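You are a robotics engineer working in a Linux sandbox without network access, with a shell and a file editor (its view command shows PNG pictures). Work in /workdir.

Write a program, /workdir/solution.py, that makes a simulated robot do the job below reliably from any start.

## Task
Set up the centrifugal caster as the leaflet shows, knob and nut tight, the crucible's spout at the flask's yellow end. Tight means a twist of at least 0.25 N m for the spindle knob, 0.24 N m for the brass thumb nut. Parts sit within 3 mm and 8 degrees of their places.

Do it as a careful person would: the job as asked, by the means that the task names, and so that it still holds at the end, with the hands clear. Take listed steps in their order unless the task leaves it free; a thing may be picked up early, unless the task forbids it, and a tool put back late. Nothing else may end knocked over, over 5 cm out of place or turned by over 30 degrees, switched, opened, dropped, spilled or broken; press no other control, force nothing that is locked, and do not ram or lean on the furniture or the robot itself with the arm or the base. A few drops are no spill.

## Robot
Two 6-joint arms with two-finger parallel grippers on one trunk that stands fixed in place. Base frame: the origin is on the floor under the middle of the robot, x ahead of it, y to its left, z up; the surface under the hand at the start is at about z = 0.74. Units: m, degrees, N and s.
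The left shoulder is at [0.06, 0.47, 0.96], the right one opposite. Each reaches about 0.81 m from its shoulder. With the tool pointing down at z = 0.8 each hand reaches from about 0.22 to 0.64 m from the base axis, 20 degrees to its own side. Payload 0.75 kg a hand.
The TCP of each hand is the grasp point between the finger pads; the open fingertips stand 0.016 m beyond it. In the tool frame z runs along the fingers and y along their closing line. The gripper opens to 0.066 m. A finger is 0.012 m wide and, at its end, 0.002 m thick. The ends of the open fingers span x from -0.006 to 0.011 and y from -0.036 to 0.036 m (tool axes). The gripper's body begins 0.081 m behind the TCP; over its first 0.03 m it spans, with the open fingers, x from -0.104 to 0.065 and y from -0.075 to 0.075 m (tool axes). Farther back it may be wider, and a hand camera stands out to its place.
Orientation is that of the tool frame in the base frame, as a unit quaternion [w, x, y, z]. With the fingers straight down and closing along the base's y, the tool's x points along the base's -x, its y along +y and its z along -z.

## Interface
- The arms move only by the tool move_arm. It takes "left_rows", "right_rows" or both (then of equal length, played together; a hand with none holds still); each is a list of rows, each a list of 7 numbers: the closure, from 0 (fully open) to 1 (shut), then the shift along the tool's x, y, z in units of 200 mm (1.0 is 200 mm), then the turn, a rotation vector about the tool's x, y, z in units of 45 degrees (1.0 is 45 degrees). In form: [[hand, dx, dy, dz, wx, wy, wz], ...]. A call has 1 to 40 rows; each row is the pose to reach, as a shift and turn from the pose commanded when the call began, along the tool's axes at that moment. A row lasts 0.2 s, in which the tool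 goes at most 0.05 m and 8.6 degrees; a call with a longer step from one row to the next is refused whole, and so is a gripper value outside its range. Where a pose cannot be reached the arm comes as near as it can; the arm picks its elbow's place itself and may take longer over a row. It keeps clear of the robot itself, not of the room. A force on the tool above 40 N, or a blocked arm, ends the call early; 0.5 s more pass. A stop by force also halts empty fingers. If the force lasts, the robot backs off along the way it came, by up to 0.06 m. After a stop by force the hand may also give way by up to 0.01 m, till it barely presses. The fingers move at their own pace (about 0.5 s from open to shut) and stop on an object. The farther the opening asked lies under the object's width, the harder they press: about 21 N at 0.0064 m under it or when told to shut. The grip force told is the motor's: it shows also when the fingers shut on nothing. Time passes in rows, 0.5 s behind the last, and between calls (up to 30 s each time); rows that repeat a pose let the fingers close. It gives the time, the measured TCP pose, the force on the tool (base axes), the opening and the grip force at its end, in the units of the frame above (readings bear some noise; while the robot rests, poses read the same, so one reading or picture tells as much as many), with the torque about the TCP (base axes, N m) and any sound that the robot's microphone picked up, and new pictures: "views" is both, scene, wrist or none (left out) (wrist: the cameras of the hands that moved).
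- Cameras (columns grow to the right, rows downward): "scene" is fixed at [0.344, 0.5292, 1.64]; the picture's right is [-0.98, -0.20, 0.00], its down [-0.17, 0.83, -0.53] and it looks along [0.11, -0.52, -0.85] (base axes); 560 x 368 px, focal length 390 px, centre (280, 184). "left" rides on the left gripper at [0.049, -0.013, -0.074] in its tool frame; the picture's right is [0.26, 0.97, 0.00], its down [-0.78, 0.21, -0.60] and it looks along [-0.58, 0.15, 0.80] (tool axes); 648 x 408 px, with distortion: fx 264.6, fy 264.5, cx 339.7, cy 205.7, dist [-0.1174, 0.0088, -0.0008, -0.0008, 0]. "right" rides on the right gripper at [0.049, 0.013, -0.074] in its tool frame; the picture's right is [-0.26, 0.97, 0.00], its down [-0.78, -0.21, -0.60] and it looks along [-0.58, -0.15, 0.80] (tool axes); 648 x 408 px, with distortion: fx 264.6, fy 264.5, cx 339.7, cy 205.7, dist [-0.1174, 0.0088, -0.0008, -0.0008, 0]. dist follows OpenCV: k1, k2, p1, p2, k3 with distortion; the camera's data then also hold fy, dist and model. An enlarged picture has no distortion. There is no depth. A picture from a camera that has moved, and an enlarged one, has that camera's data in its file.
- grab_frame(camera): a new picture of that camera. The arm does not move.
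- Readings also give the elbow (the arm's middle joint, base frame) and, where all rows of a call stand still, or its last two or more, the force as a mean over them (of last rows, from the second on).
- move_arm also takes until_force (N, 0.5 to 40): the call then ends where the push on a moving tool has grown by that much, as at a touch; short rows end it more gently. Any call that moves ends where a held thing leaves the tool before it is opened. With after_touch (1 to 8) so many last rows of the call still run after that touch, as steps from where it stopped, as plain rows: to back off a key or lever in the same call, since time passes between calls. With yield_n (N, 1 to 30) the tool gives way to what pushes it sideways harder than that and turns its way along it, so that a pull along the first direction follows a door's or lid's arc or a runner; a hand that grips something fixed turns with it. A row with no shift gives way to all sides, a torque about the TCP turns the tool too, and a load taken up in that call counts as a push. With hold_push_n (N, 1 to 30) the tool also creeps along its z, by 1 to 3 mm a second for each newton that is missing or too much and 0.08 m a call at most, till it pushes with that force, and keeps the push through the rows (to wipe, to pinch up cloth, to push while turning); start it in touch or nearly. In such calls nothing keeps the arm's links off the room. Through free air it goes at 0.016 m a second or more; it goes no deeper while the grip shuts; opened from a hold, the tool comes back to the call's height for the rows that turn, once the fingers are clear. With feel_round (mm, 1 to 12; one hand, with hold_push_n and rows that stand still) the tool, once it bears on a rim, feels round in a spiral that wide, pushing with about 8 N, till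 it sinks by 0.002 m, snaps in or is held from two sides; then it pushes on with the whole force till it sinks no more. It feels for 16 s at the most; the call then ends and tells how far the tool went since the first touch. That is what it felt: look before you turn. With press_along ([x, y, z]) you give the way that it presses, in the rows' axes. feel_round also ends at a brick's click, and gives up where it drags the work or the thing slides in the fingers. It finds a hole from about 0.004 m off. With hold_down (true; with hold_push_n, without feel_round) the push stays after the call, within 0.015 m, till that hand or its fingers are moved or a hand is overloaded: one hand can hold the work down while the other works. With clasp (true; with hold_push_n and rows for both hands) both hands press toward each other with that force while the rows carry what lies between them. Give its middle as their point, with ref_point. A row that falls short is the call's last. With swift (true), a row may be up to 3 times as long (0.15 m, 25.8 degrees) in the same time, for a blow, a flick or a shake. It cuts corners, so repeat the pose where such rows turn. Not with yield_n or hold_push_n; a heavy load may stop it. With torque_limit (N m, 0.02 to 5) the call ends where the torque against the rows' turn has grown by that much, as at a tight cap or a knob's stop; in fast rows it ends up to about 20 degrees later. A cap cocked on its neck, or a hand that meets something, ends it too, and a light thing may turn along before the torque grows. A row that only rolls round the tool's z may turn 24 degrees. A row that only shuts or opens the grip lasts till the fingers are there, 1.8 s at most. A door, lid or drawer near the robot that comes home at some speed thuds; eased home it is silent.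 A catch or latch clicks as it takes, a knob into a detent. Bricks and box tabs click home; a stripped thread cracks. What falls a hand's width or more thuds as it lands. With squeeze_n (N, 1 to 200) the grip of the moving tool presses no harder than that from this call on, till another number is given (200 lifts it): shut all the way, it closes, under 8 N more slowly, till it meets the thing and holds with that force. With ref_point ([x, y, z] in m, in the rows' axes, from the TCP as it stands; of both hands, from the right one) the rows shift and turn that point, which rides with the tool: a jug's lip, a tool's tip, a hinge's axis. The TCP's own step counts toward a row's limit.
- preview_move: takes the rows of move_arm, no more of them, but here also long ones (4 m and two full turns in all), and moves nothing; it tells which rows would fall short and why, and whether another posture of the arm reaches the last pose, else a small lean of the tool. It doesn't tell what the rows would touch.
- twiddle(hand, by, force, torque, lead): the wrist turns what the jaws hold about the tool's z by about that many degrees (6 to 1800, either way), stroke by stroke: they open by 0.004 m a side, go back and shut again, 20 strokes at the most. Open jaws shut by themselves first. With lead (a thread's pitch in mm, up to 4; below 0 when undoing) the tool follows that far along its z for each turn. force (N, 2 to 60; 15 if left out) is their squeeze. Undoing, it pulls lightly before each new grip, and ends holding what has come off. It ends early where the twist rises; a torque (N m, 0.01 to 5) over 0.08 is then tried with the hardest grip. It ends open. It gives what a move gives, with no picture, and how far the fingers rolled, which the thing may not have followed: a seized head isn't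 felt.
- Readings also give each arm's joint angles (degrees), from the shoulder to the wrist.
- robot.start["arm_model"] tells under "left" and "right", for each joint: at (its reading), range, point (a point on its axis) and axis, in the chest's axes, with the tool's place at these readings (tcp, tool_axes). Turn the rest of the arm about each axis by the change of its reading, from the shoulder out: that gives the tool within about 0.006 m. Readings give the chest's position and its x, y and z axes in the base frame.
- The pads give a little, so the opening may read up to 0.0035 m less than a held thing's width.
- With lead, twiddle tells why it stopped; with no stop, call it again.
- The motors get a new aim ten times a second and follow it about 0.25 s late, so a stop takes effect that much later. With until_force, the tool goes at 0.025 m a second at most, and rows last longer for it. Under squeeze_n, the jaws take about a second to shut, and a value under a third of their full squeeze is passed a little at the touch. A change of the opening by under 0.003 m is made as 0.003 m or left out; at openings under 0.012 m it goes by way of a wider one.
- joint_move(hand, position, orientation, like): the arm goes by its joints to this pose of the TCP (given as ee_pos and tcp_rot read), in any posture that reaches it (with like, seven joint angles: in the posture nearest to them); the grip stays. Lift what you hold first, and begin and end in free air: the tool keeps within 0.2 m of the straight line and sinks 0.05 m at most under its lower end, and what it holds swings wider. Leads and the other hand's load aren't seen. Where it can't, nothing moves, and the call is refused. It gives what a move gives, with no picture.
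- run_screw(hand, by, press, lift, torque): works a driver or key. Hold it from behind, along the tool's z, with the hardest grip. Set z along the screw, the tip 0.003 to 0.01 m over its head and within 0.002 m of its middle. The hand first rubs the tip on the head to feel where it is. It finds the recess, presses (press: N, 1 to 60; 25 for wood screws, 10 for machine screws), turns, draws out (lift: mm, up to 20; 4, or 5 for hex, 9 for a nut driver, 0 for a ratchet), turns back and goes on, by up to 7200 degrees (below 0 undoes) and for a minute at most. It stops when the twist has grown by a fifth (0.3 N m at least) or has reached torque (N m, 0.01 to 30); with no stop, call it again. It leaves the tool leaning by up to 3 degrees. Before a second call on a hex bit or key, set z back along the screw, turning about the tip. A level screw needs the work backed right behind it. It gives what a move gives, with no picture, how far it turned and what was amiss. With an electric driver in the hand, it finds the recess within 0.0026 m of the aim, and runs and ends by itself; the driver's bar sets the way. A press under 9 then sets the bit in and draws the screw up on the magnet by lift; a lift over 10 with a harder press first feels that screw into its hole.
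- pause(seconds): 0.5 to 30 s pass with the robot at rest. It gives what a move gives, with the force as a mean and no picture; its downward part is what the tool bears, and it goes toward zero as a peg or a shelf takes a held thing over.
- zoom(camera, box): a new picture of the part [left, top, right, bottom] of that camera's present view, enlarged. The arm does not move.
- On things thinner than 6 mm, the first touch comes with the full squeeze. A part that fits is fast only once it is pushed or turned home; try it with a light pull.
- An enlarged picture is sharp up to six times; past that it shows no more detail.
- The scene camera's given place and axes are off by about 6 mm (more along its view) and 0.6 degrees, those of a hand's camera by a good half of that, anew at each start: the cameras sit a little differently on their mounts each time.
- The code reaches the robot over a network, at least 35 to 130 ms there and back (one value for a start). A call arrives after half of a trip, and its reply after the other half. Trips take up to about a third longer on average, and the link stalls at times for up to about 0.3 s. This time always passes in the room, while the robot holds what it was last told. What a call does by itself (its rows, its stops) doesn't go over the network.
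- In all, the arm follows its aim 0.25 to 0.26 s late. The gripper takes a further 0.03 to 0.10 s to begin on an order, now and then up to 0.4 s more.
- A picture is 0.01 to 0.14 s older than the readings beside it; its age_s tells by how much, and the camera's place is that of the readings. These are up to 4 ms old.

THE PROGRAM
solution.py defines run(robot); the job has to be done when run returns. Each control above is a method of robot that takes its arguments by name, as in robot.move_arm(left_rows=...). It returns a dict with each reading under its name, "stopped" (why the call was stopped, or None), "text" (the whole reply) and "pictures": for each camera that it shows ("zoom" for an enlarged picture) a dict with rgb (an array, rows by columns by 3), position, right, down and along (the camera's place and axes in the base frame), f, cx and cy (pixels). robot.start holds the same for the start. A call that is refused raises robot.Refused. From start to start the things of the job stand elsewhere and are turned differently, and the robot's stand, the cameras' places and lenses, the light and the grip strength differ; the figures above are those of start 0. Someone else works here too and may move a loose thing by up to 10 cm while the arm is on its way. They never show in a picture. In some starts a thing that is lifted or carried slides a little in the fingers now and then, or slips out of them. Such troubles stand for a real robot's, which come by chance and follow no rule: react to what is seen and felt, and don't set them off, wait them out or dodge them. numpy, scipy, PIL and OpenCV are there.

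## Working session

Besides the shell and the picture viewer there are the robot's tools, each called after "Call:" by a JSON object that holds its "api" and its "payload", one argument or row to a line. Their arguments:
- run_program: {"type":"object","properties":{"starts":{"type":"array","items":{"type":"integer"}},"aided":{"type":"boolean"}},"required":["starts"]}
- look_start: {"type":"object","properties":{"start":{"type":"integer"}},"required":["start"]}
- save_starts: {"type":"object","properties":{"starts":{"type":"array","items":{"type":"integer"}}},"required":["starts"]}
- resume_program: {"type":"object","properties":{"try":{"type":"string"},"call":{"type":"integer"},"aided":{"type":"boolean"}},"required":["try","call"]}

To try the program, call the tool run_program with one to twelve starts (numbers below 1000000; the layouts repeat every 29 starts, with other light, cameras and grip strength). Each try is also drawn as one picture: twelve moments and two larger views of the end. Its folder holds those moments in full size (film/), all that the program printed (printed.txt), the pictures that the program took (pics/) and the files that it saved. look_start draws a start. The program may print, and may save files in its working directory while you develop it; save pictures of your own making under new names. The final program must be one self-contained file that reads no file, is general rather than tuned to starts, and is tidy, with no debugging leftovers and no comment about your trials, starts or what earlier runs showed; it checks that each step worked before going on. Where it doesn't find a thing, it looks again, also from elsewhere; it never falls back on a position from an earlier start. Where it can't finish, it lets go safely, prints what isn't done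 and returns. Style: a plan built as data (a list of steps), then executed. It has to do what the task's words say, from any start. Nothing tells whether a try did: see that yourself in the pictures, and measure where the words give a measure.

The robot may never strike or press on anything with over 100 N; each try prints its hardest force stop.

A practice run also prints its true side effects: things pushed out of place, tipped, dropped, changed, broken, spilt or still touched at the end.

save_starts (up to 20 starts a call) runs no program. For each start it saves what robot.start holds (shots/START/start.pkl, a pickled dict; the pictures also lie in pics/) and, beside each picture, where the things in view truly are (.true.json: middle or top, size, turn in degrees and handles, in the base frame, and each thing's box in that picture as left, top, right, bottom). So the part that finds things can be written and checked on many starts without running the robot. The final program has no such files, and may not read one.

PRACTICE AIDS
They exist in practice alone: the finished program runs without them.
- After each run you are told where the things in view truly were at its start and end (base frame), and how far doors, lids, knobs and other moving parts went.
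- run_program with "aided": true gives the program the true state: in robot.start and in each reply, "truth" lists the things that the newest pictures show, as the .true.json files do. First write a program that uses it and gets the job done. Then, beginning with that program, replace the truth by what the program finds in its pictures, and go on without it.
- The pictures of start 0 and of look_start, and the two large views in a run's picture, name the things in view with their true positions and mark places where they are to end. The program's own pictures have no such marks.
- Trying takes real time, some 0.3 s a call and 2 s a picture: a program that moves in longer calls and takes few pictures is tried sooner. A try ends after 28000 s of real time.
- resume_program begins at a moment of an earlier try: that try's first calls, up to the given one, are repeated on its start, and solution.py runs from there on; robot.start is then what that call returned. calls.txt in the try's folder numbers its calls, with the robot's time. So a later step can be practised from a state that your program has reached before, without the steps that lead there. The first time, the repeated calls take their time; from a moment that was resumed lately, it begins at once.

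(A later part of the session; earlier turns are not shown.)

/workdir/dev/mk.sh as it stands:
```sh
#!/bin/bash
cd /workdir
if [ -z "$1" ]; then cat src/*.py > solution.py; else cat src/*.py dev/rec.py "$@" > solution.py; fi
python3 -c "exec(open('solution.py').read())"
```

```bash
cd /workdir && dev/mk.sh dev/full.py && cat src/b_shape.py src/d_fit.py dev/lib.py
```

```text
# ------------------------------------------------------------------ shapes

Solid = namedtuple("Solid", "planes corners middle radius")


class Shape:
    """A thing as convex solids with points along its edges; it is built in millimetres."""

    def __init__(self, spacing=1.5):
        self.spacing = spacing
        self.solids = []
        self.edges = np.zeros((0, 13))

    def line(self, a, b, face1=UP, face2=UP, outline_only=False):
        a, b = np.asarray(a, float), np.asarray(b, float)
        count = max(1, int(norm(b - a) / self.spacing + 0.37))
        points = a + (b - a) * ((np.arange(count) + 0.5) / count)[:, None]
        rest = np.tile(np.r_[unit(b - a), face1, face2, outline_only], (count, 1))
        self.edges = np.vstack([self.edges, np.c_[points * MM, rest]])
        return self

    def mark(self, ring, face=UP):
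        """A closed line on a face, such as the rim of a hole."""
        for a, b in zip(ring, np.roll(ring, -1, 0)):
            self.line(a, b, face, face)
        return self

    def loft(self, rings, soft=(), crease=35, drawn=True):
        """A solid through rings; the rings in `soft` and flat creases show as an outline only."""
        rings = np.asarray(rings, float)
        thinned = rings[:, ::max(1, rings.shape[1] // 16)].reshape(-1, 3) * MM
        planes = np.unique(ConvexHull(thinned).equations.round(6), axis=0)
        self.solids.append(Solid(planes, thinned, thinned.mean(0), norm(thinned - thinned.mean(0)).max()))
        if not drawn:
            return self
        ahead = np.roll(rings, -1, 1)
        sides = unit(np.cross(ahead[1:] - rings[:-1], rings[1:] - ahead[:-1]))
        caps = unit(np.cross(rings, ahead).sum(1))[:, None] * np.ones_like(rings)
        faces = np.concatenate([-caps[:1], sides, caps[-1:]])
        faces *= np.sign(caps[0, 0] @ (rings[-1].mean(0) - rings[0].mean(0)))
        for k, ring in enumerate(rings):
            for i, corner in enumerate(ring):
                self.line(corner, ahead[k, i], faces[k, i], faces[k + 1, i], k in soft)
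                if k:
                    f, g = faces[k, i], faces[k, i - 1]
                    self.line(rings[k - 1, i], corner, f, g, f @ g > np.cos(crease * DEG))
        return self

    def lathe(self, profile, x=0.0, y=0.0, sides=48, **style):
        return self.loft([circle(r, z, x, y, sides) for r, z in profile], **style)

    def box(self, x0, x1, y0, y1, z0, z1, **style):
        return self.loft([oblong(x0, x1, y0, y1, z) for z in (z0, z1)], **style)

    def joined(self, other, T):
        """This shape together with another one at T."""
        both, R = Shape(), T[:3, :3]
        both.solids = self.solids + [Solid(planes @ inv(T), apply(T, corners), apply(T, middle), radius)
                                     for planes, corners, middle, radius in other.solids]
        both.edges = np.vstack([self.edges, np.c_[
            apply(T, other.edges[:, :3]), (other.edges[:, 3:12].reshape(-1, 3) @ R.T).reshape(-1, 9), other.edges[:, 12]]])
        return both

    @cached_property
    def corners(self):
        return np.vstack([solid.corners for solid in self.solids])

    @cached_property
    def skin(self):
        """Points all over the thing, to test for collisions."""
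        thinned = self.edges[np.unique((self.edges[:, :3] / (5 * MM)).round(), axis=0, return_index=True)[1], :3]
        return np.vstack([self.corners, thinned])

    def facing(self, eye):
        """The edge points, with their directions, that face an eye."""
        ray = eye - self.edges[:, :3]
        a, b = (ray * self.edges[:, 6:9]).sum(1) > 0, (ray * self.edges[:, 9:12]).sum(1) > 0
        return self.edges[np.where(self.edges[:, 12] > 0, a ^ b, a | b), :6]

    def hides(self, eye, points, margin):
        """Which of the points the thing, grown by a margin, hides from an eye."""
        hidden = np.zeros(len(points), bool)
        rays = unit(points - eye)
        for planes, _, middle, radius in self.solids:
            along = rays @ (middle - eye)
            near = np.flatnonzero((norm(middle - eye) ** 2 - along ** 2 < (radius + abs(margin)) ** 2) & ~hidden)
            start = points[near] @ planes[:, :3].T + planes[:, 3] - margin
            slope = planes[:, :3] @ eye + planes[:, 3] - margin - start + 1e-12
            cut = -start / slope
            hidden[near] = (np.where(slope < 0, cut, 0).max(1, initial=0)
                            < np.where(slope > 0, cut, 1).min(1, initial=1))
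        return hidden

    def distance(self, points, far=0.05):
        """A lower bound of the nearest point's distance from the thing; below 0 inside it."""
        for planes, _, middle, radius in self.solids:
            near = points[((points - middle) ** 2).sum(1) < (radius + max(far, 0)) ** 2]
            far = (near @ planes[:, :3].T + planes[:, 3]).max(1).min(initial=far)
        return far


def circle(r, z, x=0.0, y=0.0, sides=32):
    a = np.arange(sides) * 2 * np.pi / sides
    return np.c_[x + r * np.cos(a), y + r * np.sin(a), np.full(sides, z)]


def oblong(x0, x1, y0, y1, z, r=0.0):
    """A rectangle, with its corners rounded by r."""
    middles = [(x1 - r, y1 - r), (x0 + r, y1 - r), (x0 + r, y0 + r), (x1 - r, y0 + r)]
    return np.array([(x + r * np.cos(a), y + r * np.sin(a), z) for k, (x, y) in enumerate(middles)
                     for a in (k + np.linspace(0, 1, 6 if r else 1)) * np.pi / 2])


# ------------------------------------------------------------------ fitting shapes to pictures

class Body:
    """A shape with its pose, in the room or, if held, in the tool frame."""

    def __init__(self, name, T, held=False, shape=None):
        self.name, self.kind, self.T, self.held = name, KINDS.get(name), T, held
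        self.shape = shape or self.kind.shape
        self.support, self.seen, self.spread, self.sliding = 0.0, 0, (None, None), False

    @property
    def load(self):
        return self.kind.mass * (0.35 if self.sliding else 1)

    def extent(self):
        """The points of its skin in the room, and the box around them."""
        if self.spread[0] is not self.T or self.spread[1] is not self.shape:
            skin = apply(self.T, self.shape.skin)
            self.spread = self.T, self.shape, skin, skin.min(0), skin.max(0)
        return self.spread[2:]


class Picture:
    """A picture without distortion; `mount` is its camera's pose on whatever carries it."""

    def __init__(self, data, mount=None):
        self.rgb, self.f, self.centre = data["rgb"], data["f"], np.array([data["cx"], data["cy"]]) - 0.5
        self.valid = np.ones(self.rgb.shape[:2], np.uint8)
        if data.get("dist") is not None:
            lens = np.array([[self.f, 0, self.centre[0]], [0, data["fy"], self.centre[1]], [0, 0, 1]])
            size = (int(self.rgb.shape[1] * 1.2), int(self.rgb.shape[0] * 1.2))
            self.centre = self.centre * 1.2
            flat = np.array([[self.f, 0, self.centre[0]], [0, self.f, self.centre[1]], [0, 0, 1]])
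            maps = cv2.initUndistortRectifyMap(lens, np.array(data["dist"], float), None, flat, size, cv2.CV_32FC1)
            self.rgb = cv2.remap(self.rgb, *maps, cv2.INTER_CUBIC, borderMode=cv2.BORDER_REPLICATE)
            self.valid = cv2.remap(self.valid, *maps, cv2.INTER_NEAREST)
        self.size = np.array(self.rgb.shape[1::-1])
        self.mount = np.eye(4) if mount is None else mount
        self.tone = np.log(self.rgb.astype(np.float32) + 25)
        self.blurs, self.ridges = {}, {}

    def project(self, points):
        return points[..., :2] / np.maximum(points[..., 2:], 0.005) * self.f + self.centre

    def shows(self, uv, border=3):
        inside = ((uv > border) & (uv < self.size - 1 - border)).all(-1)
        at = np.where(inside[..., None], uv, 0).astype(int)
        return inside & (self.valid[at[..., 1], at[..., 0]] > 0)

    def blurred(self, sigma):
        if sigma not in self.blurs:
            self.blurs[sigma] = cv2.GaussianBlur(self.tone, (0, 0), sigma)
        return self.blurs[sigma]

    def edges_across(self, uv, normal, stride, count):
        """The three clearest edges on a short line through each point: offsets and strengths."""
        image = self.blurred(0.7 * stride)
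        line = uv[:, None] + (np.arange(-count - 2, count + 3) * stride)[:, None] * normal[:, None]
        side = normal[:, None, ::-1] * [-1, 1] * (1 + 0.5 * stride)
        profile = sum(cv2.remap(image, (line + k * side).astype(np.float32), None, cv2.INTER_LINEAR,
                                borderMode=cv2.BORDER_REPLICATE) for k in (-1, 0, 1)) / 3
        slope = norm(profile[:, 2:] - profile[:, :-2])
        floor = max(0.012, 3.5 * np.percentile(slope, 30))
        a, b, c = slope[:, :-2], slope[:, 1:-1], slope[:, 2:]
        peaks = np.where((b > a) & (b >= c) & (b > floor), b, 0)
        offsets = (np.arange(-count, count + 1) + 0.5 * (c - a) / np.maximum(2 * b - a - c, 1e-6)) * stride
        best = np.argsort(-peaks, 1)[:, :3]
        peaks = np.take_along_axis(peaks, best, 1)
        return np.where(peaks > 0, np.take_along_axis(offsets, best, 1), 0), peaks ** 2 / (peaks ** 2 + (2.5 * floor) ** 2)

    def edge_maps(self, shrink):
        """Of the picture made smaller: how much of an edge each pixel is, in eight directions."""
        if shrink not in self.ridges:
            small = cv2.resize(self.tone, None, fx=1 / shrink, fy=1 / shrink, interpolation=cv2.INTER_AREA)
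            gx, gy = cv2.Sobel(small, -1, 1, 0, scale=0.25), cv2.Sobel(small, -1, 0, 1, scale=0.25)
            xx, yy, xy = (gx * gx).sum(2), (gy * gy).sum(2), (gx * gy).sum(2)
            self.ridges[shrink] = [
                cv2.GaussianBlur((((xx - yy) * np.cos(a) + 2 * xy * np.sin(a)) / (xx + yy + 0.01))
                                 .astype(np.float32).clip(-0.3), (0, 0), 0.8) for a in np.arange(8) * np.pi / 4]
        return self.ridges[shrink]


def camera_pose(data):
    axes = np.column_stack([data["right"], data["down"], data["along"]])
    return pose(data["position"], Rotation.from_matrix(axes).as_matrix())


def in_camera(picture, carrier, body):
    return inv(picture.mount) @ (body.T if body.held else inv(carrier) @ body.T)


def outline(picture, carrier, body, others=(), most=500):
    """The edge points of a body that the picture shows, with their pixels and normals there."""
    C = in_camera(picture, carrier, body)
    eye = inv(C)[:3, 3]
    edges = body.shape.facing(eye)
    points = apply(C, edges[:, :3])
    edges = edges[(points[:, 2] > 0.02) & picture.shows(picture.project(points))]
    edges = edges[np.linspace(0, len(edges), min(most, len(edges)), endpoint=False).astype(int)]
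    edges = edges[~body.shape.hides(eye, edges[:, :3], -0.15 * MM)]
    for other in others:
        if other is not body and len(edges):
            back = inv(in_camera(picture, carrier, other))
            edges = edges[~other.shape.hides(back[:3, 3], apply(back @ C, edges[:, :3]), 0.8 * MM)]
    uv = picture.project(apply(C, edges[:, :3]))
    along = unit(picture.project(apply(C, edges[:, :3] + 0.1 * MM * edges[:, 3:])) - uv)
    return edges[:, :3], uv, along[:, ::-1] * [-1, 1]


def best_shift(picture, uv, normal, reach, shrink):
    """The shift within `reach` pixels that lays an outline best on the picture's edges, and its score."""
    maps = picture.edge_maps(shrink)
    r = int(np.ceil(reach / shrink))
    rows, columns = maps[0].shape
    score = np.zeros((2 * r + 1, 2 * r + 1), np.float32)
    bins = np.round(np.arctan2(normal[:, 1], normal[:, 0]) * 8 / np.pi).astype(int) % 8
    for (u, v), k in zip(np.round((uv + 0.5) / shrink - 0.5).astype(int).tolist(), bins):
        u0, u1, v0, v1 = max(u - r, 0), min(u + r + 1, columns), max(v - r, 0), min(v + r + 1, rows)
        score[v0 - v + r:v1 - v + r, u0 - u + r:u1 - u + r] += maps[k][v0:v1, u0:u1]
    v, u = np.unravel_index(score.argmax(), score.shape)
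    return np.array([u - r, v - r], float) * shrink, score.max() / max(len(uv), 1)


def fit(pictures, carrier, play, free, screens=(), reach=8.0, start=None):
    """Move bodies, and the carrier of the camera, till their edges lie on those of the pictures.

    `free` maps each body, and `play` the carrier, to how far it may be off along and about its own
    axes. `screens` only hide things. Gives the carrier's pose and the covariance of all the poses.
    """
    bodies = list(free)
    expected = [carrier] + [body.T for body in bodies]
    carrier = carrier if start is None else start
    stiffness = 1 / np.maximum(np.concatenate([play] + list(free.values())), 1e-6) ** 2
    stages = [reach / 2.5 ** k for k in range(4) if reach / 2.5 ** k > 4.5] + [4.0]
    for span in stages:
        stride = max(1, round(span / 7))
        found = []
        for picture in pictures:
            for k, body in enumerate(bodies):
                points, uv, normal = outline(picture, carrier, body, bodies + list(screens))
                if len(points):
                    offsets, strength = picture.edges_across(uv, normal, stride, int(np.ceil(span / stride)))
                    found.append((picture, k, points, normal, (uv * normal).sum(1)[:, None] + offsets, strength))
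        for width in np.geomspace(0.6 * span, max(0.7, 0.15 * span), 7):
            poses = [carrier] + [body.T for body in bodies]
            matrix = np.diag(stiffness)
            vector = stiffness * np.concatenate([between(T, E) for T, E in zip(poses, expected)])
            tally = np.zeros((len(bodies), 2))
            for picture, k, points, normal, targets, strength in found:
                C = in_camera(picture, carrier, bodies[k])
                X = apply(C, points)
                miss = targets - (picture.project(X) * normal).sum(1)[:, None]
                share = strength * np.exp(-0.5 * (miss / width) ** 2)
                share *= strength / (share.sum(1, keepdims=True) + 0.15) / (1.5 * width) ** 2
                slope = np.c_[normal, -(normal * X[:, :2]).sum(1) / X[:, 2]] * picture.f / X[:, 2:]
                own, tool = slope @ C[:3, :3], slope @ picture.mount[:3, :3].T * (not bodies[k].held)
                J = np.c_[-tool, np.cross(tool, apply(picture.mount, X)), own, np.cross(points, own)]
                at = np.r_[0:6, 6 * k + 6:6 * k + 12]
                matrix[np.ix_(at, at)] += J.T @ (J * share.sum(1)[:, None])
                vector[at] += J.T @ (share * miss).sum(1)
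                tally[k] += ((abs(miss) < 1.5) & (strength > 0)).any(1).sum(), len(points)
            change = np.linalg.solve(matrix, vector).reshape(-1, 6)
            carrier = carrier @ step(change[0])
            for body, x in zip(bodies, change[1:]):
                body.T = body.T @ step(x)
    for body, (hits, count) in zip(bodies, tally):
        body.support, body.seen = hits / max(count, 1), int(count)
    return carrier, np.linalg.inv(matrix)


def slack(shift=0.0, lift=0.0, tilt=0.0, spin=0.0):
    """How far a pose may be off: mm across and along its z, degrees across and about its z."""
    return np.array([shift * MM, shift * MM, lift * MM, tilt * DEG, tilt * DEG, spin * DEG])


import glob,json,pickle,sys,os,time
sys.path.insert(0,'/workdir/dev')
from mont import mont
for _f in sorted(glob.glob('/workdir/src/*.py')): exec(compile(open(_f).read(),_f,'exec'),globals())
np.set_printoptions(precision=4,suppress=True,linewidth=180)
def load(f):
    d=json.load(open(f[:-4]+'.json')); d={k:(np.array(v) if isinstance(v,list) else v) for k,v in d.items()}
    d['rgb']=cv2.imread(f)[...,::-1].copy(); return d
def draw(pic,carrier,bodies,screens=(),s=2,gain=1.4):
    im=cv2.resize(np.clip(pic.rgb[...,::-1]*float(gain),0,255).astype(np.uint8),None,fx=s,fy=s,interpolation=cv2.INTER_CUBIC)
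    cols=[(0,255,255),(255,0,255),(255,255,0),(0,128,255),(0,255,0)]
    for k,b in enumerate(bodies):
        _,uv,_=outline(pic,carrier,b,list(bodies)+list(screens),900)
        for u,v in (uv+.5)*s-.5: cv2.circle(im,(int(u*16),int(v*16)),12 if s>1 else 6,cols[k%5],-1,cv2.LINE_AA if s>1 else 8,4)
    return im
def backproj(d,uv,z):
    C=camera_pose(d); uv=np.array(uv,float); r=np.c_[(uv-[d['cx'],d['cy']])/d['f'],np.ones(len(uv))]@C[:3,:3].T
    return C[:3,3]+r*((z-C[2,3])/r[:,2])[:,None]
def runlog(run):
    L=pickle.load(open(f'/workdir/runs/{run}/log.pkl','rb')); fs=sorted(glob.glob(f'/workdir/runs/{run}/pics/*_zoom.png'),key=lambda f:int(f.split('/')[-1].split('_')[0])); k=0; last=L[0][2]
    for n,a,r in L:
        if 'left_ee_pos' in r: last=r
        if n=='zoom': r['file']=fs[k]; r['last']=last; k+=1
    return L
def rpose(r,h): return pose(r[h+'_ee_pos'],Rotation.from_quat(r[h+'_tcp_rot'],scalar_first=True).as_matrix())
def plot(series,title='',w=520,h=380,xl=None,yl=None,line=False):
    im=np.full((h,w,3),255,np.uint8); X=np.concatenate([np.ravel(s[0]) for s in series]);Y=np.concatenate([np.ravel(s[1]) for s in series])
    xl=xl or (X.min(),X.max()+1e-9); yl=yl or (Y.min(),Y.max()+1e-9)
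    f=lambda x,y:(int(40+(x-xl[0])/(xl[1]-xl[0])*(w-50)),int(h-20-(y-yl[0])/(yl[1]-yl[0])*(h-40)))
    def ticks(a,b):
        s=10**np.floor(np.log10((b-a)/4)); s*=max(k for k in (1,2,5) if k*s<=(b-a)/4*1.001); return np.arange(np.ceil(a/s),np.floor(b/s)+1)*s
    for x in ticks(*xl): cv2.line(im,f(x,yl[0]),f(x,yl[1]),(220,220,220)); cv2.putText(im,'%g'%round(x,6),(f(x,0)[0]-10,h-5),0,0.4,(0,0,0))
    for y in ticks(*yl): cv2.line(im,f(xl[0],y),f(xl[1],y),(220,220,220)); cv2.putText(im,'%g'%round(y,6),(2,f(0,y)[1]+4),0,0.4,(0,0,0))
    cols=[(200,0,0),(0,0,220),(0,150,0),(0,150,220),(180,0,180),(150,150,0),(0,0,0),(120,120,120)]
    for k,(x,y) in enumerate(series):
        P=[f(a,b) for a,b in zip(x,y)]
        for p in P: cv2.circle(im,p,2,cols[k%8],-1)
        if line and P: cv2.polylines(im,[np.array(P)],False,cols[k%8])
    cv2.putText(im,title,(45,14),0,0.5,(0,0,0)); return im
def runlog(run):
    L=pickle.load(open(f'/workdir/runs/{run}/log.pkl','rb')); last=L[0][2]
    fs=sorted([f for f in glob.glob(f'/workdir/runs/{run}/pics/*.png') if not os.path.basename(f).startswith('000_')],key=lambda f:int(f.split('/')[-1].split('_')[0])); k=0
    for c in last['pictures']: last['pictures'][c]['rgb']=np.zeros((408,648,3),np.uint8)
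    for n,a,r in L:
        if 'left_ee_pos' in r: last=r
        if n in ('zoom','grab_frame'): r['file']=fs[k]; r['last']=last; k+=1
    return L
from types import SimpleNamespace as NS
KIND={'caster arm':'arm','spindle collar':'collar','large counterweight':'large weight','small counterweight':'small weight','crucible carriage':'carriage','crucible':'crucible','flask cradle':'cradle','plaster flask':'flask','spindle knob':'knob','brass thumb nut':'nut'}
def tpose(t):
    k=KIND[t['name']]; T=pose([*t['centre'][:2],t['foot_top_z'][0]],rz(t['yaw']*DEG))
    if k=='arm': T=T@pose([-16*MM,0,0])
    if k=='crucible': T=T@pose([-7*MM,0,0])
    if k=='flask': T[2,3]=t['centre'][2]-0.025; T=T@pose(R=rz(90*DEG))
    return T
```

Call:
{"api": "run_program", "payload": {
  "starts": [5,2,4,7],
  "aided": true
}}

```text
start 5: the program ran to its end; ended at 100 s after 60 calls; force stops 0; side effects: none; picture: runs/021_start5/film.png
truly, at the start (base frame, m): caster arm middle [0.251, 0.035, 0.773], turned -90.0 degrees; spindle collar middle [0.306, 0.031, 0.745], turned 171.0 degrees; large counterweight middle [0.575, 0.109, 0.746], turned -151.0 degrees; large counterweight middle [0.368, 0.175, 0.746], turned -145.0 degrees; small counterweight middle [0.335, 0.255, 0.746], turned 27.0 degrees; crucible carriage middle [0.312, -0.291, 0.748], turned 105.0 degrees; crucible middle [0.343, -0.185, 0.758], turned -149.0 degrees; flask cradle middle [0.579, -0.086, 0.752], turned -56.0 degrees; plaster flask middle [0.48, -0.307, 0.771], turned -52.0 degrees; spindle knob middle [0.466, 0.292, 0.75], turned -169.0 degrees; brass thumb nut middle [0.253, 0.283, 0.747], turned 53.0 degrees; flask rest middle [0.479, -0.307, 0.746], turned -52.0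 degrees; pink wax ring middle [0.35, -0.465, 0.765], turned 0.0 degrees; pink wax ring middle [0.3, -0.465, 0.765], turned 0.0 degrees; pink wax ring middle [0.4, -0.465, 0.765], turned 0.0 degrees; green wax ring middle [0.45, -0.465, 0.764], turned 0.0 degrees
truly, at the end (base frame, m): caster arm middle [0.214, -0.014, 0.773], turned -89.0 degrees; spindle collar middle [0.306, 0.031, 0.745], turned 171.0 degrees; large counterweight middle [0.575, 0.109, 0.746], turned -151.0 degrees; large counterweight middle [0.368, 0.175, 0.746], turned -145.0 degrees; small counterweight middle [0.335, 0.255, 0.746], turned 27.0 degrees; crucible carriage middle [0.312, -0.291, 0.748], turned 105.0 degrees; crucible middle [0.343, -0.185, 0.758], turned -149.0 degrees; flask cradle middle [0.579, -0.086, 0.752], turned -56.0 degrees; plaster flask middle [0.48, -0.307, 0.771], turned -52.0 degrees; spindle knob middle [0.466, 0.292, 0.75], turned -169.0 degrees; brass thumb nut middle [0.253, 0.283, 0.747], turned 53.0 degrees; pink wax ring middle [0.3, -0.465, 0.765], turned 0.0 degrees; pink wax ring middle [0.35, -0.465, 0.765], turned 0.0 degrees; green wax ring middle [0.3, -0.515, 0.764], turned 0.0 degrees; blue wax ring middle [0.35, -0.515, 0.764], turned 0.0 degrees; pink wax ring middle [0.4, -0.465, 0.765], turned 0.0 degrees
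[55] fit arm: the arm is not where it was
[60] fit arm: no grasp takes the arm to its place
[60] fit arm: no grasp takes the arm to its place
[60] fit arm: no grasp takes the arm to its place
[60] fit arm: no grasp takes the arm to its place
[60] fit arm: no grasp takes the arm to its place
[60] fit arm: no grasp takes the arm to its place
Traceback (most recent call last):
  File "solution.py", line 1735, in fit
    move = self.ready_move(part, anchor.T @ seat_of(task), entries[0] + 0.03)
  File "solution.py", line 1683, in ready_move
    raise Trouble(f"no grasp takes the {part.name} to its place")
<run_path>.Trouble: no grasp takes the arm to its place

During handling of the above exception, another exception occurred:

Traceback (most recent call last):
  File "solution.py", line 1844, in <lambda>
    old=getattr(cls,name); setattr(cls,name,lambda *a,**k:g(old,*a,**k))
                                                          ~^^^^^^^^^^^^
  File "solution.py", line 1895, in _
    if R.troubles>MAXTROUBLE: raise RuntimeError('too many troubles')
                              ^^^^^^^^^^^^^^^^^^^^^^^^^^^^^^^^^^^^^^^
RuntimeError: too many troubles

start 2: the program ran to its end; ended at 206 s after 137 calls; force stops 9, the hardest at 45 N; side effects: none; picture: runs/021_start2/film.png
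truly, at the start (base frame, m): caster arm middle [0.284, -0.031, 0.773], turned -94.0 degrees; spindle collar middle [0.316, 0.186, 0.745], turned 69.0 degrees; large counterweight middle [0.529, 0.252, 0.746], turned 173.0 degrees; large counterweight middle [0.636, 0.137, 0.746], turned 3.0 degrees; small counterweight middle [0.522, 0.16, 0.746], turned 54.0 degrees; crucible carriage middle [0.435, -0.234, 0.748], turned 167.0 degrees; crucible middle [0.465, -0.322, 0.758], turned 72.0 degrees; flask cradle middle [0.393, -0.113, 0.752], turned 89.0 degrees; plaster flask middle [0.605, -0.212, 0.771], turned -115.0 degrees; spindle knob middle [0.339, 0.29, 0.75], turned -39.0 degrees; brass thumb nut middle [0.394, 0.182, 0.747], turned 41.0 degrees; pink wax ring middle [0.35, -0.465, 0.765], turned 0.0 degrees; pink wax ring middle [0.4, -0.465, 0.765], turned 0.0 degrees
truly, at the end (base frame, m): caster arm middle [0.487, -0.005, 0.842], turned -145.0 degrees; spindle collar middle [0.316, 0.186, 0.745], turned 69.0 degrees; large counterweight middle [0.529, 0.252, 0.746], turned 173.0 degrees; large counterweight middle [0.636, 0.137, 0.746], turned 3.0 degrees; small counterweight middle [0.442, 0.251, 0.746], turned 65.0 degrees; crucible carriage middle [0.435, -0.234, 0.748], turned 167.0 degrees; crucible middle [0.465, -0.322, 0.758], turned 72.0 degrees; flask cradle middle [0.393, -0.113, 0.752], turned 89.0 degrees; plaster flask middle [0.605, -0.212, 0.771], turned -115.0 degrees; spindle knob middle [0.339, 0.29, 0.75], turned -39.0 degrees; brass thumb nut middle [0.394, 0.182, 0.747], turned 41.0 degrees; pink wax ring middle [0.35, -0.465, 0.765], turned 0.0 degrees; green wax ring middle [0.35, -0.515, 0.764], turned 0.0 degrees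; pink wax ring middle [0.4, -0.465, 0.765], turned 0.0 degrees; blue wax ring middle [0.4, -0.515, 0.764], turned 0.0 degrees; pink wax ring middle [0.35, -0.565, 0.765], turned 0.0 degrees
[121] fit arm: the right arm stopped: stopped in row 6 (right hand): the force on the tool passed its lim
steps 2/15 calls 137 pics 53 t=206 real 409 cpu 34

start 4: the program ran to its end; ended at 256 s after 163 calls; force stops 5, the hardest at 40 N; side effects: none; picture: runs/021_start4/film.png
truly, at the start (base frame, m): caster arm middle [0.244, -0.024, 0.773], turned -98.0 degrees; spindle collar middle [0.446, 0.256, 0.745], turned -66.0 degrees; large counterweight middle [0.471, 0.171, 0.746], turned -82.0 degrees; large counterweight middle [0.347, 0.107, 0.746], turned 145.0 degrees; small counterweight middle [0.37, 0.271, 0.746], turned -114.0 degrees; crucible carriage middle [0.414, -0.223, 0.748], turned 111.0 degrees; crucible middle [0.307, -0.272, 0.758], turned -110.0 degrees; flask cradle middle [0.292, -0.368, 0.752], turned -126.0 degrees; plaster flask middle [0.523, -0.23, 0.771], turned -119.0 degrees; spindle knob middle [0.487, 0.329, 0.75], turned 119.0 degrees; brass thumb nut middle [0.232, 0.291, 0.747], turned -29.0 degrees; flask rest middle [0.524, -0.229, 0.746], turned -119.0 degrees; leaflet middle [0.671, 0.051, 0.873], turned -94.0 degrees; pink wax ring middle [0.35, -0.465, 0.765], turned 0.0 degrees; pink wax ring middle [0.3, -0.465, 0.765], turned 0.0 degrees; pink wax ring middle [0.4, -0.465, 0.765], turned 0.0 degrees
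truly, at the end (base frame, m): caster arm middle [0.282, -0.011, 0.773], turned -74.0 degrees; spindle collar middle [0.446, 0.256, 0.745], turned -66.0 degrees; large counterweight middle [0.471, 0.171, 0.746], turned -82.0 degrees; large counterweight middle [0.347, 0.107, 0.746], turned 145.0 degrees; small counterweight middle [0.37, 0.271, 0.746], turned -114.0 degrees; crucible carriage middle [0.414, -0.223, 0.748], turned 111.0 degrees; crucible middle [0.307, -0.272, 0.758], turned -110.0 degrees; flask cradle middle [0.292, -0.368, 0.752], turned -126.0 degrees; plaster flask middle [0.523, -0.23, 0.771], turned -119.0 degrees; spindle knob middle [0.487, 0.329, 0.75], turned 119.0 degrees; brass thumb nut middle [0.232, 0.291, 0.747], turned -29.0 degrees; pink wax ring middle [0.3, -0.465, 0.765], turned 0.0 degrees; pink wax ring middle [0.35, -0.465, 0.765], turned 0.0 degrees; green wax ring middle [0.3, -0.515, 0.764], turned 0.0 degrees; blue wax ring middle [0.35, -0.515, 0.764], turned 0.0 degrees; pink wax ring middle [0.4, -0.465, 0.765], turned 0.0 degrees
[131] fit arm: the right arm stopped: stopped in row 3 (right hand): the force on the tool passed its lim
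steps 2/15 calls 163 pics 56 t=256 real 515 cpu 33

start 7: the program ran to its end; ended at 494 s after 392 calls; force stops 0; side effects: none; picture: runs/021_start7/film.png
truly, at the start (base frame, m): caster arm middle [0.305, 0.093, 0.773], turned -89.0 degrees; spindle collar middle [0.363, 0.173, 0.745], turned -86.0 degrees; large counterweight middle [0.561, 0.409, 0.746], turned 46.0 degrees; large counterweight middle [0.589, 0.289, 0.746], turned 45.0 degrees; small counterweight middle [0.394, 0.264, 0.746], turned -91.0 degrees; crucible carriage middle [0.332, -0.126, 0.748], turned 156.0 degrees; crucible middle [0.315, -0.283, 0.758], turned 144.0 degrees; flask cradle middle [0.392, -0.035, 0.752], turned -87.0 degrees; plaster flask middle [0.613, -0.131, 0.771], turned -61.0 degrees; spindle knob middle [0.472, 0.38, 0.75], turned 97.0 degrees; brass thumb nut middle [0.314, 0.369, 0.747], turned -114.0 degrees; flask rest middle [0.613, -0.13, 0.746], turned -61.0 degrees; pink wax ring middle [0.35, -0.365, 0.765], turned 0.0 degrees; pink wax ring middle [0.4, -0.365, 0.765], turned 0.0 degrees; green wax ring middle [0.35, -0.415, 0.764], turned 0.0 degrees; blue wax ring middle [0.4, -0.415, 0.764], turned 0.0 degrees
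truly, at the end (base frame, m): caster arm middle [0.505, 0.089, 0.835], turned -89.0 degrees; spindle collar middle [0.506, 0.105, 0.819], turned -46.0 degrees; large counterweight middle [0.561, 0.409, 0.746], turned 46.0 degrees; large counterweight middle [0.589, 0.289, 0.746], turned 45.0 degrees; small counterweight middle [0.394, 0.264, 0.746], turned -91.0 degrees; crucible carriage middle [0.332, -0.126, 0.748], turned 156.0 degrees; crucible middle [0.315, -0.283, 0.758], turned 144.0 degrees; flask cradle middle [0.392, -0.035, 0.752], turned -87.0 degrees; plaster flask middle [0.613, -0.131, 0.771], turned -61.0 degrees; spindle knob middle [0.505, 0.105, 0.843], turned -31.0 degrees; brass thumb nut middle [0.314, 0.369, 0.747], turned -114.0 degrees; green wax ring middle [0.35, -0.415, 0.764], turned 0.0 degrees; leaflet middle [0.802, 0.158, 0.873], turned -87.0 degrees; pink wax ring middle [0.35, -0.465, 0.765], turned 0.0 degrees; pink wax ring middle [0.35, -0.365, 0.765], turned 0.0 degrees; blue wax ring middle [0.4, -0.415, 0.764], turned 0.0 degrees
[172] fit arm: the arm does not go on
Traceback (most recent call last):
  File "solution.py", line 1753, in tighten
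    self.screw(part, self.anchor_of(task), seat_of(task), task.twist)
    ~~~~~~~~~~^^^^^^^^^^^^^^^^^^^^^^^^^^^^^^^^^^^^^^^^^^^^^^^^^^^^^^^
  File "solution.py", line 1612, in screw
    peaks += [max(felt)] * (near and sorted(felt)[-2] > 1.1 * twist)
             ~~~~~~~~~~~~^~~~~~~~~~~~~~~~~~~~~~~~~~~~~~~~~~~~~~~~~~~
TypeError: can't multiply sequence by non-int of type 'numpy.bool'
```

```bash
cd /workdir && awk '/TAKE arm/{f=1} f' runs/021_start2/log.txt | cut -c1-210 | head -120
```

```text
TAKE arm r cost 3.8 w40 lean 24 cant -4 slant 0 at (279.6 -15.2 740.0) to (499.9 1.9 802.0)
  74 r grip 54 F(0.0 0.0 -1.5) M[-0.01, -0.15, -0.04] gap 53.9/0.0
  75 l follow 16 to (280.0 420.0 1060.0) miss (-1.1 0.1 -0.3)(-0.1 -0.3 -0.0) F(-1.5 0.1 -2.0) M[-0.03, -0.1, 0.01] gap 50.2/0.1
  76 r follow 23 to (276.3 -39.9 820.1) miss (-0.6 -1.3 -0.9)(0.0 -0.0 -0.2) F(-2.4 -4.6 0.0) M[0.1, -0.12, -0.06] gap 53.9/0.0
  77 r pic43 arm ok=True sup 0.82/427 tool moved rel. (1.5 -0.5 -2.1)(-0.2 0.2 -0.3)
  78 r follow 4 to (274.2 -39.9 784.1) miss (-0.2 -0.7 -1.0)(-0.2 -0.0 -0.3) F(-1.1 -0.2 -1.2) M[0.07, -0.02, -0.03] gap 53.9/0.1
  79 r pic44 arm ok=True sup 0.84/466 tool moved rel. (-0.5 -0.1 -0.5)(0.1 -0.2 -0.0)
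  80 r follow 2 to (275.0 -39.4 764.1) miss (-0.9 0.1 -0.1)(-0.0 -0.0 0.2) F(-2.8 -2.8 -0.2) M[0.13, -0.13, -0.02] gap 53.9/0.0
  81 r pic45 arm ok=True sup 0.85/467 tool moved rel. (-0.1 0.2 0.2)(0.0 -0.1 -0.0)
  82 r follow 2 to (275.1 -39.6 760.1) miss (-1.2 0.4 -1.4)(0.0 0.3 -0.2) F(-3.2 -4.7 0.7) M[0.11, -0.09, -0.07] gap 53.9/0.1
  83 r follow 1 to (275.1 -39.6 760.1) miss (0.4 0.1 -0.9)(-0.0 -0.0 0.1) F(1.0 0.7 -0.3) M[-0.12, 0.13, 0.02] gap 53.9/0.1
  84 r grip 0 F(1.5 1.3 -0.3) M[-0.25, 0.22, 0.12] gap 40.3/29.0
  85 r follow 3 to (275.2 -39.6 781.4) miss (0.5 1.3 -0.8)(0.1 0.1 -0.2) F(-2.5 -4.2 -5.3) M[0.04, 0.01, -0.03] gap 40.3/29.1
  86 r pic46 held arm sup 0.93/410 change (1.4 -0.2 -0.4)(0.3 -0.2 -0.3) at (278.7 -13.6 761.7) tilt 0.6 true [[0.285, -0.03, 0.795] y-94.0 t0 z[0.76, 0.829]]
  87 r follow 1 to (275.6 -36.9 781.2) miss (1.5 1.6 1.7)(0.2 -0.1 -0.1) F(-2.8 -5.2 -5.1) M[0.07, -0.04, -0.04] gap 40.3/28.7
  88 r follow 13 to (492.4 -26.9 889.6) miss (1.8 0.2 1.4)(0.3 -0.2 0.1) F(-8.6 -7.9 -7.4) M[0.06, -0.17, 0.0] gap 40.3/29.2
  89 r pic47 held arm sup 0.90/401 change (-0.0 0.0 0.0)(-0.3 -0.0 0.1) at (495.7 -1.4 873.2) tilt 0.5 true [[0.502, -0.015, 0.903] y-90.0 t0 z[0.869, 0.938]]
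  89 r pic47 base ok=True sup 0.83/94 tool moved rel. (0.5 -0.0 -2.6)(0.1 0.1 -0.3)
  90 r follow 2 to (498.5 -21.4 876.7) miss (-0.4 1.1 0.9)(0.1 -0.2 0.0) F(0.3 0.4 -5.3) M[-0.06, 0.01, 0.0] gap 40.3/29.1
  91 r pic48 held arm sup 0.91/361 change (0.0 -0.0 0.1)(-0.0 0.0 0.0) at (499.4 4.6 858.6) tilt 0.4 true [[0.505, -0.008, 0.891] y-90.0 t0 z[0.858, 0.925]]
  91 r pic48 base ok=True sup 0.93/102 tool moved rel. (0.5 -0.2 0.6)(0.1 -0.0 -0.0)
  92 r follow 4 to (498.4 -21.4 865.7) miss (0.2 0.7 2.8)(0.2 -0.1 0.2) F(-6.2 -5.7 -7.9) M[0.09, -0.04, -0.03] gap 40.3/29.2
  93 r pic49 held arm sup 0.93/348 change (-0.1 -0.0 -0.0)(0.1 -0.1 -0.1) at (500.0 4.0 849.4) tilt 0.5 true [[0.506, -0.009, 0.882] y-90.0 t0 z[0.848, 0.915]]
  93 r pic49 base ok=True sup 0.95/97 tool moved rel. (0.2 0.0 0.2)(0.0 -0.0 -0.0)
  94 r follow 2 to (498.5 -21.4 865.2) miss (0.4 -0.7 -1.8)(-0.1 -0.1 -0.3) F(1.5 2.2 -5.2) M[-0.14, 0.06, 0.04] gap 40.3/29.5
  100 r trim x6 (0.0 -1.1 0.0)->(-0.5 0.5 0.0) h 4.9 tilt 0.3 effort 1.07
  101 r sink -5 at (0.4 -0.2 -2.0) F(9.8 6.1 -1.5) M[-0.17, 0.14, 0.07] gap 40.3/28.9
  102 r sink -8 at (-0.5 -2.1 -12.6) F(-7.1 -5.7 -6.7) M[0.11, -0.13, -0.03] gap 40.3/28.7
  103 r pic50 held arm sup 0.93/335 change (-0.4 0.0 -0.2)(0.3 -1.1 -0.4) at (499.2 1.8 828.6) tilt 0.2 true [[0.505, -0.011, 0.861] y-90.0 t0 z[0.827, 0.894]]
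  103 r pic50 base ok=True sup 0.96/77 tool moved rel. (-0.1 -0.2 0.3)(-0.1 -0.0 0.0)
  104 r follow 3 to (498.5 -21.2 836.8) miss (0.8 -0.5 0.2)(-0.2 0.1 -0.0) F(-9.9 -7.9 -6.3) M[0.14, -0.12, -0.03] gap 40.3/28.7
  105 r pic51 held arm sup 0.90/320 change (-0.1 0.0 0.0)(-0.0 -0.0 -0.0) at (500.3 3.0 818.0) tilt 0.1 true [[0.506, -0.01, 0.85] y-90.0 t0 z[0.816, 0.884]]
  105 r pic51 base ok=True sup 0.91/105 tool moved rel. (0.2 0.1 0.0)(-0.0 0.0 -0.0)
  111 r trim x6 (-0.6 0.1 0.0)->(0.1 -0.9 0.0) h 6.6 tilt 0.3 effort 1.08
  112 r sink -5 at (1.1 -0.9 0.6) F(-9.7 -10.9 -4.5) M[0.12, -0.11, 0.0] gap 39.8/28.3
  113 r sink -8 at (1.3 -0.7 0.2) F(-8.1 -10.5 0.3) M[0.02, -0.05, 0.12] gap 39.8/28.4
  114 r pic52 held arm sup 0.93/259 change (-1.2 -0.4 -2.8)(2.7 -6.3 -0.9) at (501.1 2.6 814.9) tilt 7.1 true [[0.505, -0.014, 0.845] y-90.0 t7 z[0.792, 0.897]]
  114 r pic52 base ok=True sup 0.89/131 tool moved rel. (-0.3 -0.0 0.1)(-0.0 0.0 -0.1)
  115 r follow 2 to (499.2 -19.4 836.2) miss (-1.3 -2.3 -10.6)(-0.1 0.7 -1.0) F(3.5 3.8 -10.4) M[0.47, -0.45, -0.08] gap 39.8/28.5
  116 r follow 3 to (499.2 -19.4 836.2) miss (-1.6 -2.7 -11.1)(-0.3 0.6 -0.6) F(18.9 17.9 -6.9) M[-0.01, -0.09, 0.01] gap 40.0/28.6
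  117 r follow 3 to (499.2 -19.4 836.2) miss (-1.4 -2.8 -12.6)(-0.4 0.7 -0.5) F(27.6 24.2 -1.3) M[0.01, -0.08, 0.02] gap 39.8/28.4
  118 r follow 4 to (499.2 -19.4 836.2) miss (-1.4 -2.9 -12.7)(-0.3 0.4 -0.6) F(17.5 16.3 -5.6) M[0.51, -0.41, -0.06] gap 39.8/28.4
  119 r follow 4 to (499.2 -19.4 836.2) miss (-1.5 -2.8 -12.7)(-0.4 0.4 -0.5) F(9.2 7.8 -9.0) M[0.48, -0.6, -0.03] gap 39.8/28.4
  120 r pic53 held arm sup 0.85/343 change (-0.6 -0.4 0.1)(0.6 -0.7 0.6) at (498.4 1.3 804.9) tilt 0.4 true [[0.504, -0.012, 0.835] y-91.0 t0 z[0.802, 0.868]]
  120 r pic53 base ok=True sup 0.81/146 tool moved rel. (1.0 -0.3 -1.3)(-0.1 0.0 -0.1)
   STOPPED move_arm stopped in row 6 (right hand): the force on the tool passed its limit at 45 N (the readings are from after the stop); the commanded pose is now the measured one
  121 r follow 4 to (499.2 -19.7 835.9) miss (-0.3 -9.2 -16.4)(-0.7 1.0 -1.1) F(-0.5 0.0 -2.3) M[0.01, 0.14, 0.03] gap 40.0/29.2
fit the arm: the right arm stopped: stopped in row 6 (right hand): the force on the tool passed its limit at 45 N (the readings are from after the stop); the commanded pose is now the measured one
== RECOVER: call 121 t=180.8
  122 l grip 62 F(-1.1 1.3 -1.8) M[0.01, -0.1, -0.04] gap 62.3/0.1
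   STOPPED move_arm stopped in row 3 (right hand): the force on the tool passed its limit at 40 N (the readings are from after the stop); the commanded pose is now the measured one
  123 r follow 7 to (498.9 -28.9 879.5) miss (0.1 -1.1 -57.7)(-0.1 0.1 -0.4) F(-11.9 -11.4 -3.6) M[0.18, -0.18, -0.02] gap 40.0/28.1
fit the arm: the right arm stopped: stopped in row 3 (right hand): the force on the tool passed its limit at 40 N (the readings are from after the stop); the commanded pose is now the measured one
== RECOVER: call 123 t=182.8
  124 l grip 66 F(-2.7 1.3 -1.0) M[-0.03, -0.05, 0.01] gap 66.0/0.0
   STOPPED move_arm stopped in row 4 (right hand): the force on the tool passed its limit at 40 N (the readings are from after the stop); the commanded pose is now the measured one
  125 r follow 7 to (499.0 -30.0 881.8) miss (0.1 -0.3 -58.2)(-0.1 0.1 -0.2) F(-12.5 -12.1 -4.8) M[0.13, -0.2, -0.04] gap 39.8/28.2
fit the arm: the right arm stopped: stopped in row 4 (right hand): the force on the tool passed its limit at 40 N (the readings are from after the stop); the commanded pose is now the measured one
== RECOVER: call 125 t=184.9
   STOPPED move_arm stopped in row 3 (right hand): the force on the tool passed its limit at 40 N (the readings are from after the stop); the commanded pose is now the measured one
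  126 r follow 6 to (499.1 -30.3 883.6) miss (0.0 -0.2 -59.0)(-0.0 0.0 -0.3) F(-12.3 -11.4 -3.8) M[0.15, -0.17, -0.07] gap 39.8/28.4
fit the arm: the right arm stopped: stopped in row 3 (right hand): the force on the tool passed its limit at 40 N (the readings are from after the stop); the commanded pose is now the measured one
== RECOVER: call 126 t=186.0
   STOPPED move_arm stopped in row 3 (right hand): the force on the tool passed its limit at 40 N (the readings are from after the stop); the commanded pose is now the measured one
  127 r follow 6 to (499.1 -30.4 884.6) miss (-0.2 -0.0 -58.7)(-0.0 0.1 -0.3) F(-12.3 -11.5 -4.0) M[0.14, -0.17, -0.05] gap 39.8/28.2
fit the arm: the right arm stopped: stopped in row 3 (right hand): the force on the tool passed its limit at 40 N (the readings are from after the stop); the commanded pose is now the measured one
== RECOVER: call 127 t=187.0
   STOPPED move_arm stopped in row 3 (right hand): the force on the tool passed its limit at 40 N (the readings are from after the stop); the commanded pose is now the measured one
  128 r follow 6 to (498.9 -30.5 885.8) miss (0.0 -0.5 -60.8)(0.3 -0.3 -0.5) F(-11.7 -12.3 -3.2) M[0.15, -0.17, -0.07] gap 39.8/28.2
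fit the arm: the right arm stopped: stopped in row 3 (right hand): the force on the tool passed its limit at 40 N (the readings are from after the stop); the commanded pose is now the measured one
== RECOVER: call 128 t=188.1
   STOPPED move_arm stopped in row 6 (right hand): the force on the tool passed its limit at 40 N (the readings are from after the stop); the commanded pose is now the measured one
  129 r follow 7 to (498.9 -30.9 885.0) miss (-2.7 -0.9 -51.3)(-0.7 0.8 -0.9) F(5.2 4.8 -3.0) M[-0.16, 0.15, -0.04] gap 40.0/28.4
fit the arm: the right arm stopped: stopped in row 6 (right hand): the force on the tool passed its limit at 40 N (the readings are from after the stop); the commanded pose is now the measured one
== RECOVER: call 129 t=189.7
   STOPPED move_arm stopped in row 4 (right hand): the force on the tool passed its limit at 40 N (the readings are from after the stop); the commanded pose is now the measured one
  130 r follow 7 to (496.3 -31.9 893.8) miss (-1.4 -1.1 -60.5)(-0.4 0.6 -1.4) F(-5.9 -5.1 -3.8) M[-0.07, -0.01, -0.08] gap 40.3/28.7
fit the arm: the right arm stopped: stopped in row 4 (right hand): the force on the tool passed its limit at 40 N (the readings are from after the stop); the commanded pose is now the measured one
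== RECOVER: call 130 t=191.1
   STOPPED move_arm stopped in row 4 (right hand): the force on the tool passed its limit at 40 N (the readings are from after the stop); the commanded pose is now the measured one
  131 r follow 6 to (494.9 -33.0 893.2) miss (-0.5 0.0 -60.2)(0.1 0.3 -1.3) F(-9.4 -7.5 -5.9) M[-0.04, -0.05, -0.14] gap 40.0/28.6
== RECOVER: call 131 t=192.3
   STOPPED move_arm stopped in row 8 (right hand): the held thing left the tool; the commanded pose is now the measured one
  132 r follow 6 to (494.4 -33.0 893.0) miss (-26.1 -25.8 -62.8)(-7.6 8.6 -0.0) F(-0.7 -3.8 7.5) M[-0.18, 0.26, 0.07] gap 0.0/20.2
== RECOVER: call 132 t=194.5
  133 r grip 12 F(-10.7 -10.5 -0.7) M[0.11, -0.2, -0.04] gap 12.1/0.2
  134 r follow 7 to (468.9 -54.2 892.8) miss (-39.7 -23.5 -64.8)(-8.7 10.2 0.3) F(7.1 5.7 0.5) M[-0.11, 0.15, 0.01] gap 12.1/0.1
  136 l follow 5 to (280.0 420.0 1060.0) miss (-0.3 -0.2 0.1)(-0.1 0.2 0.0) F(0.3 0.3 -0.2) M[0.09, 0.09, 0.02] gap 66.0/0.1
  137 r follow 21 to (280.0 -420.0 1060.0) miss (-1.3 2.1 5.4)(0.1 -0.2 0.3) F(-1.2 -1.0 1.5) M[-0.1, 0.21, -0.02] gap 12.1/0.0
```

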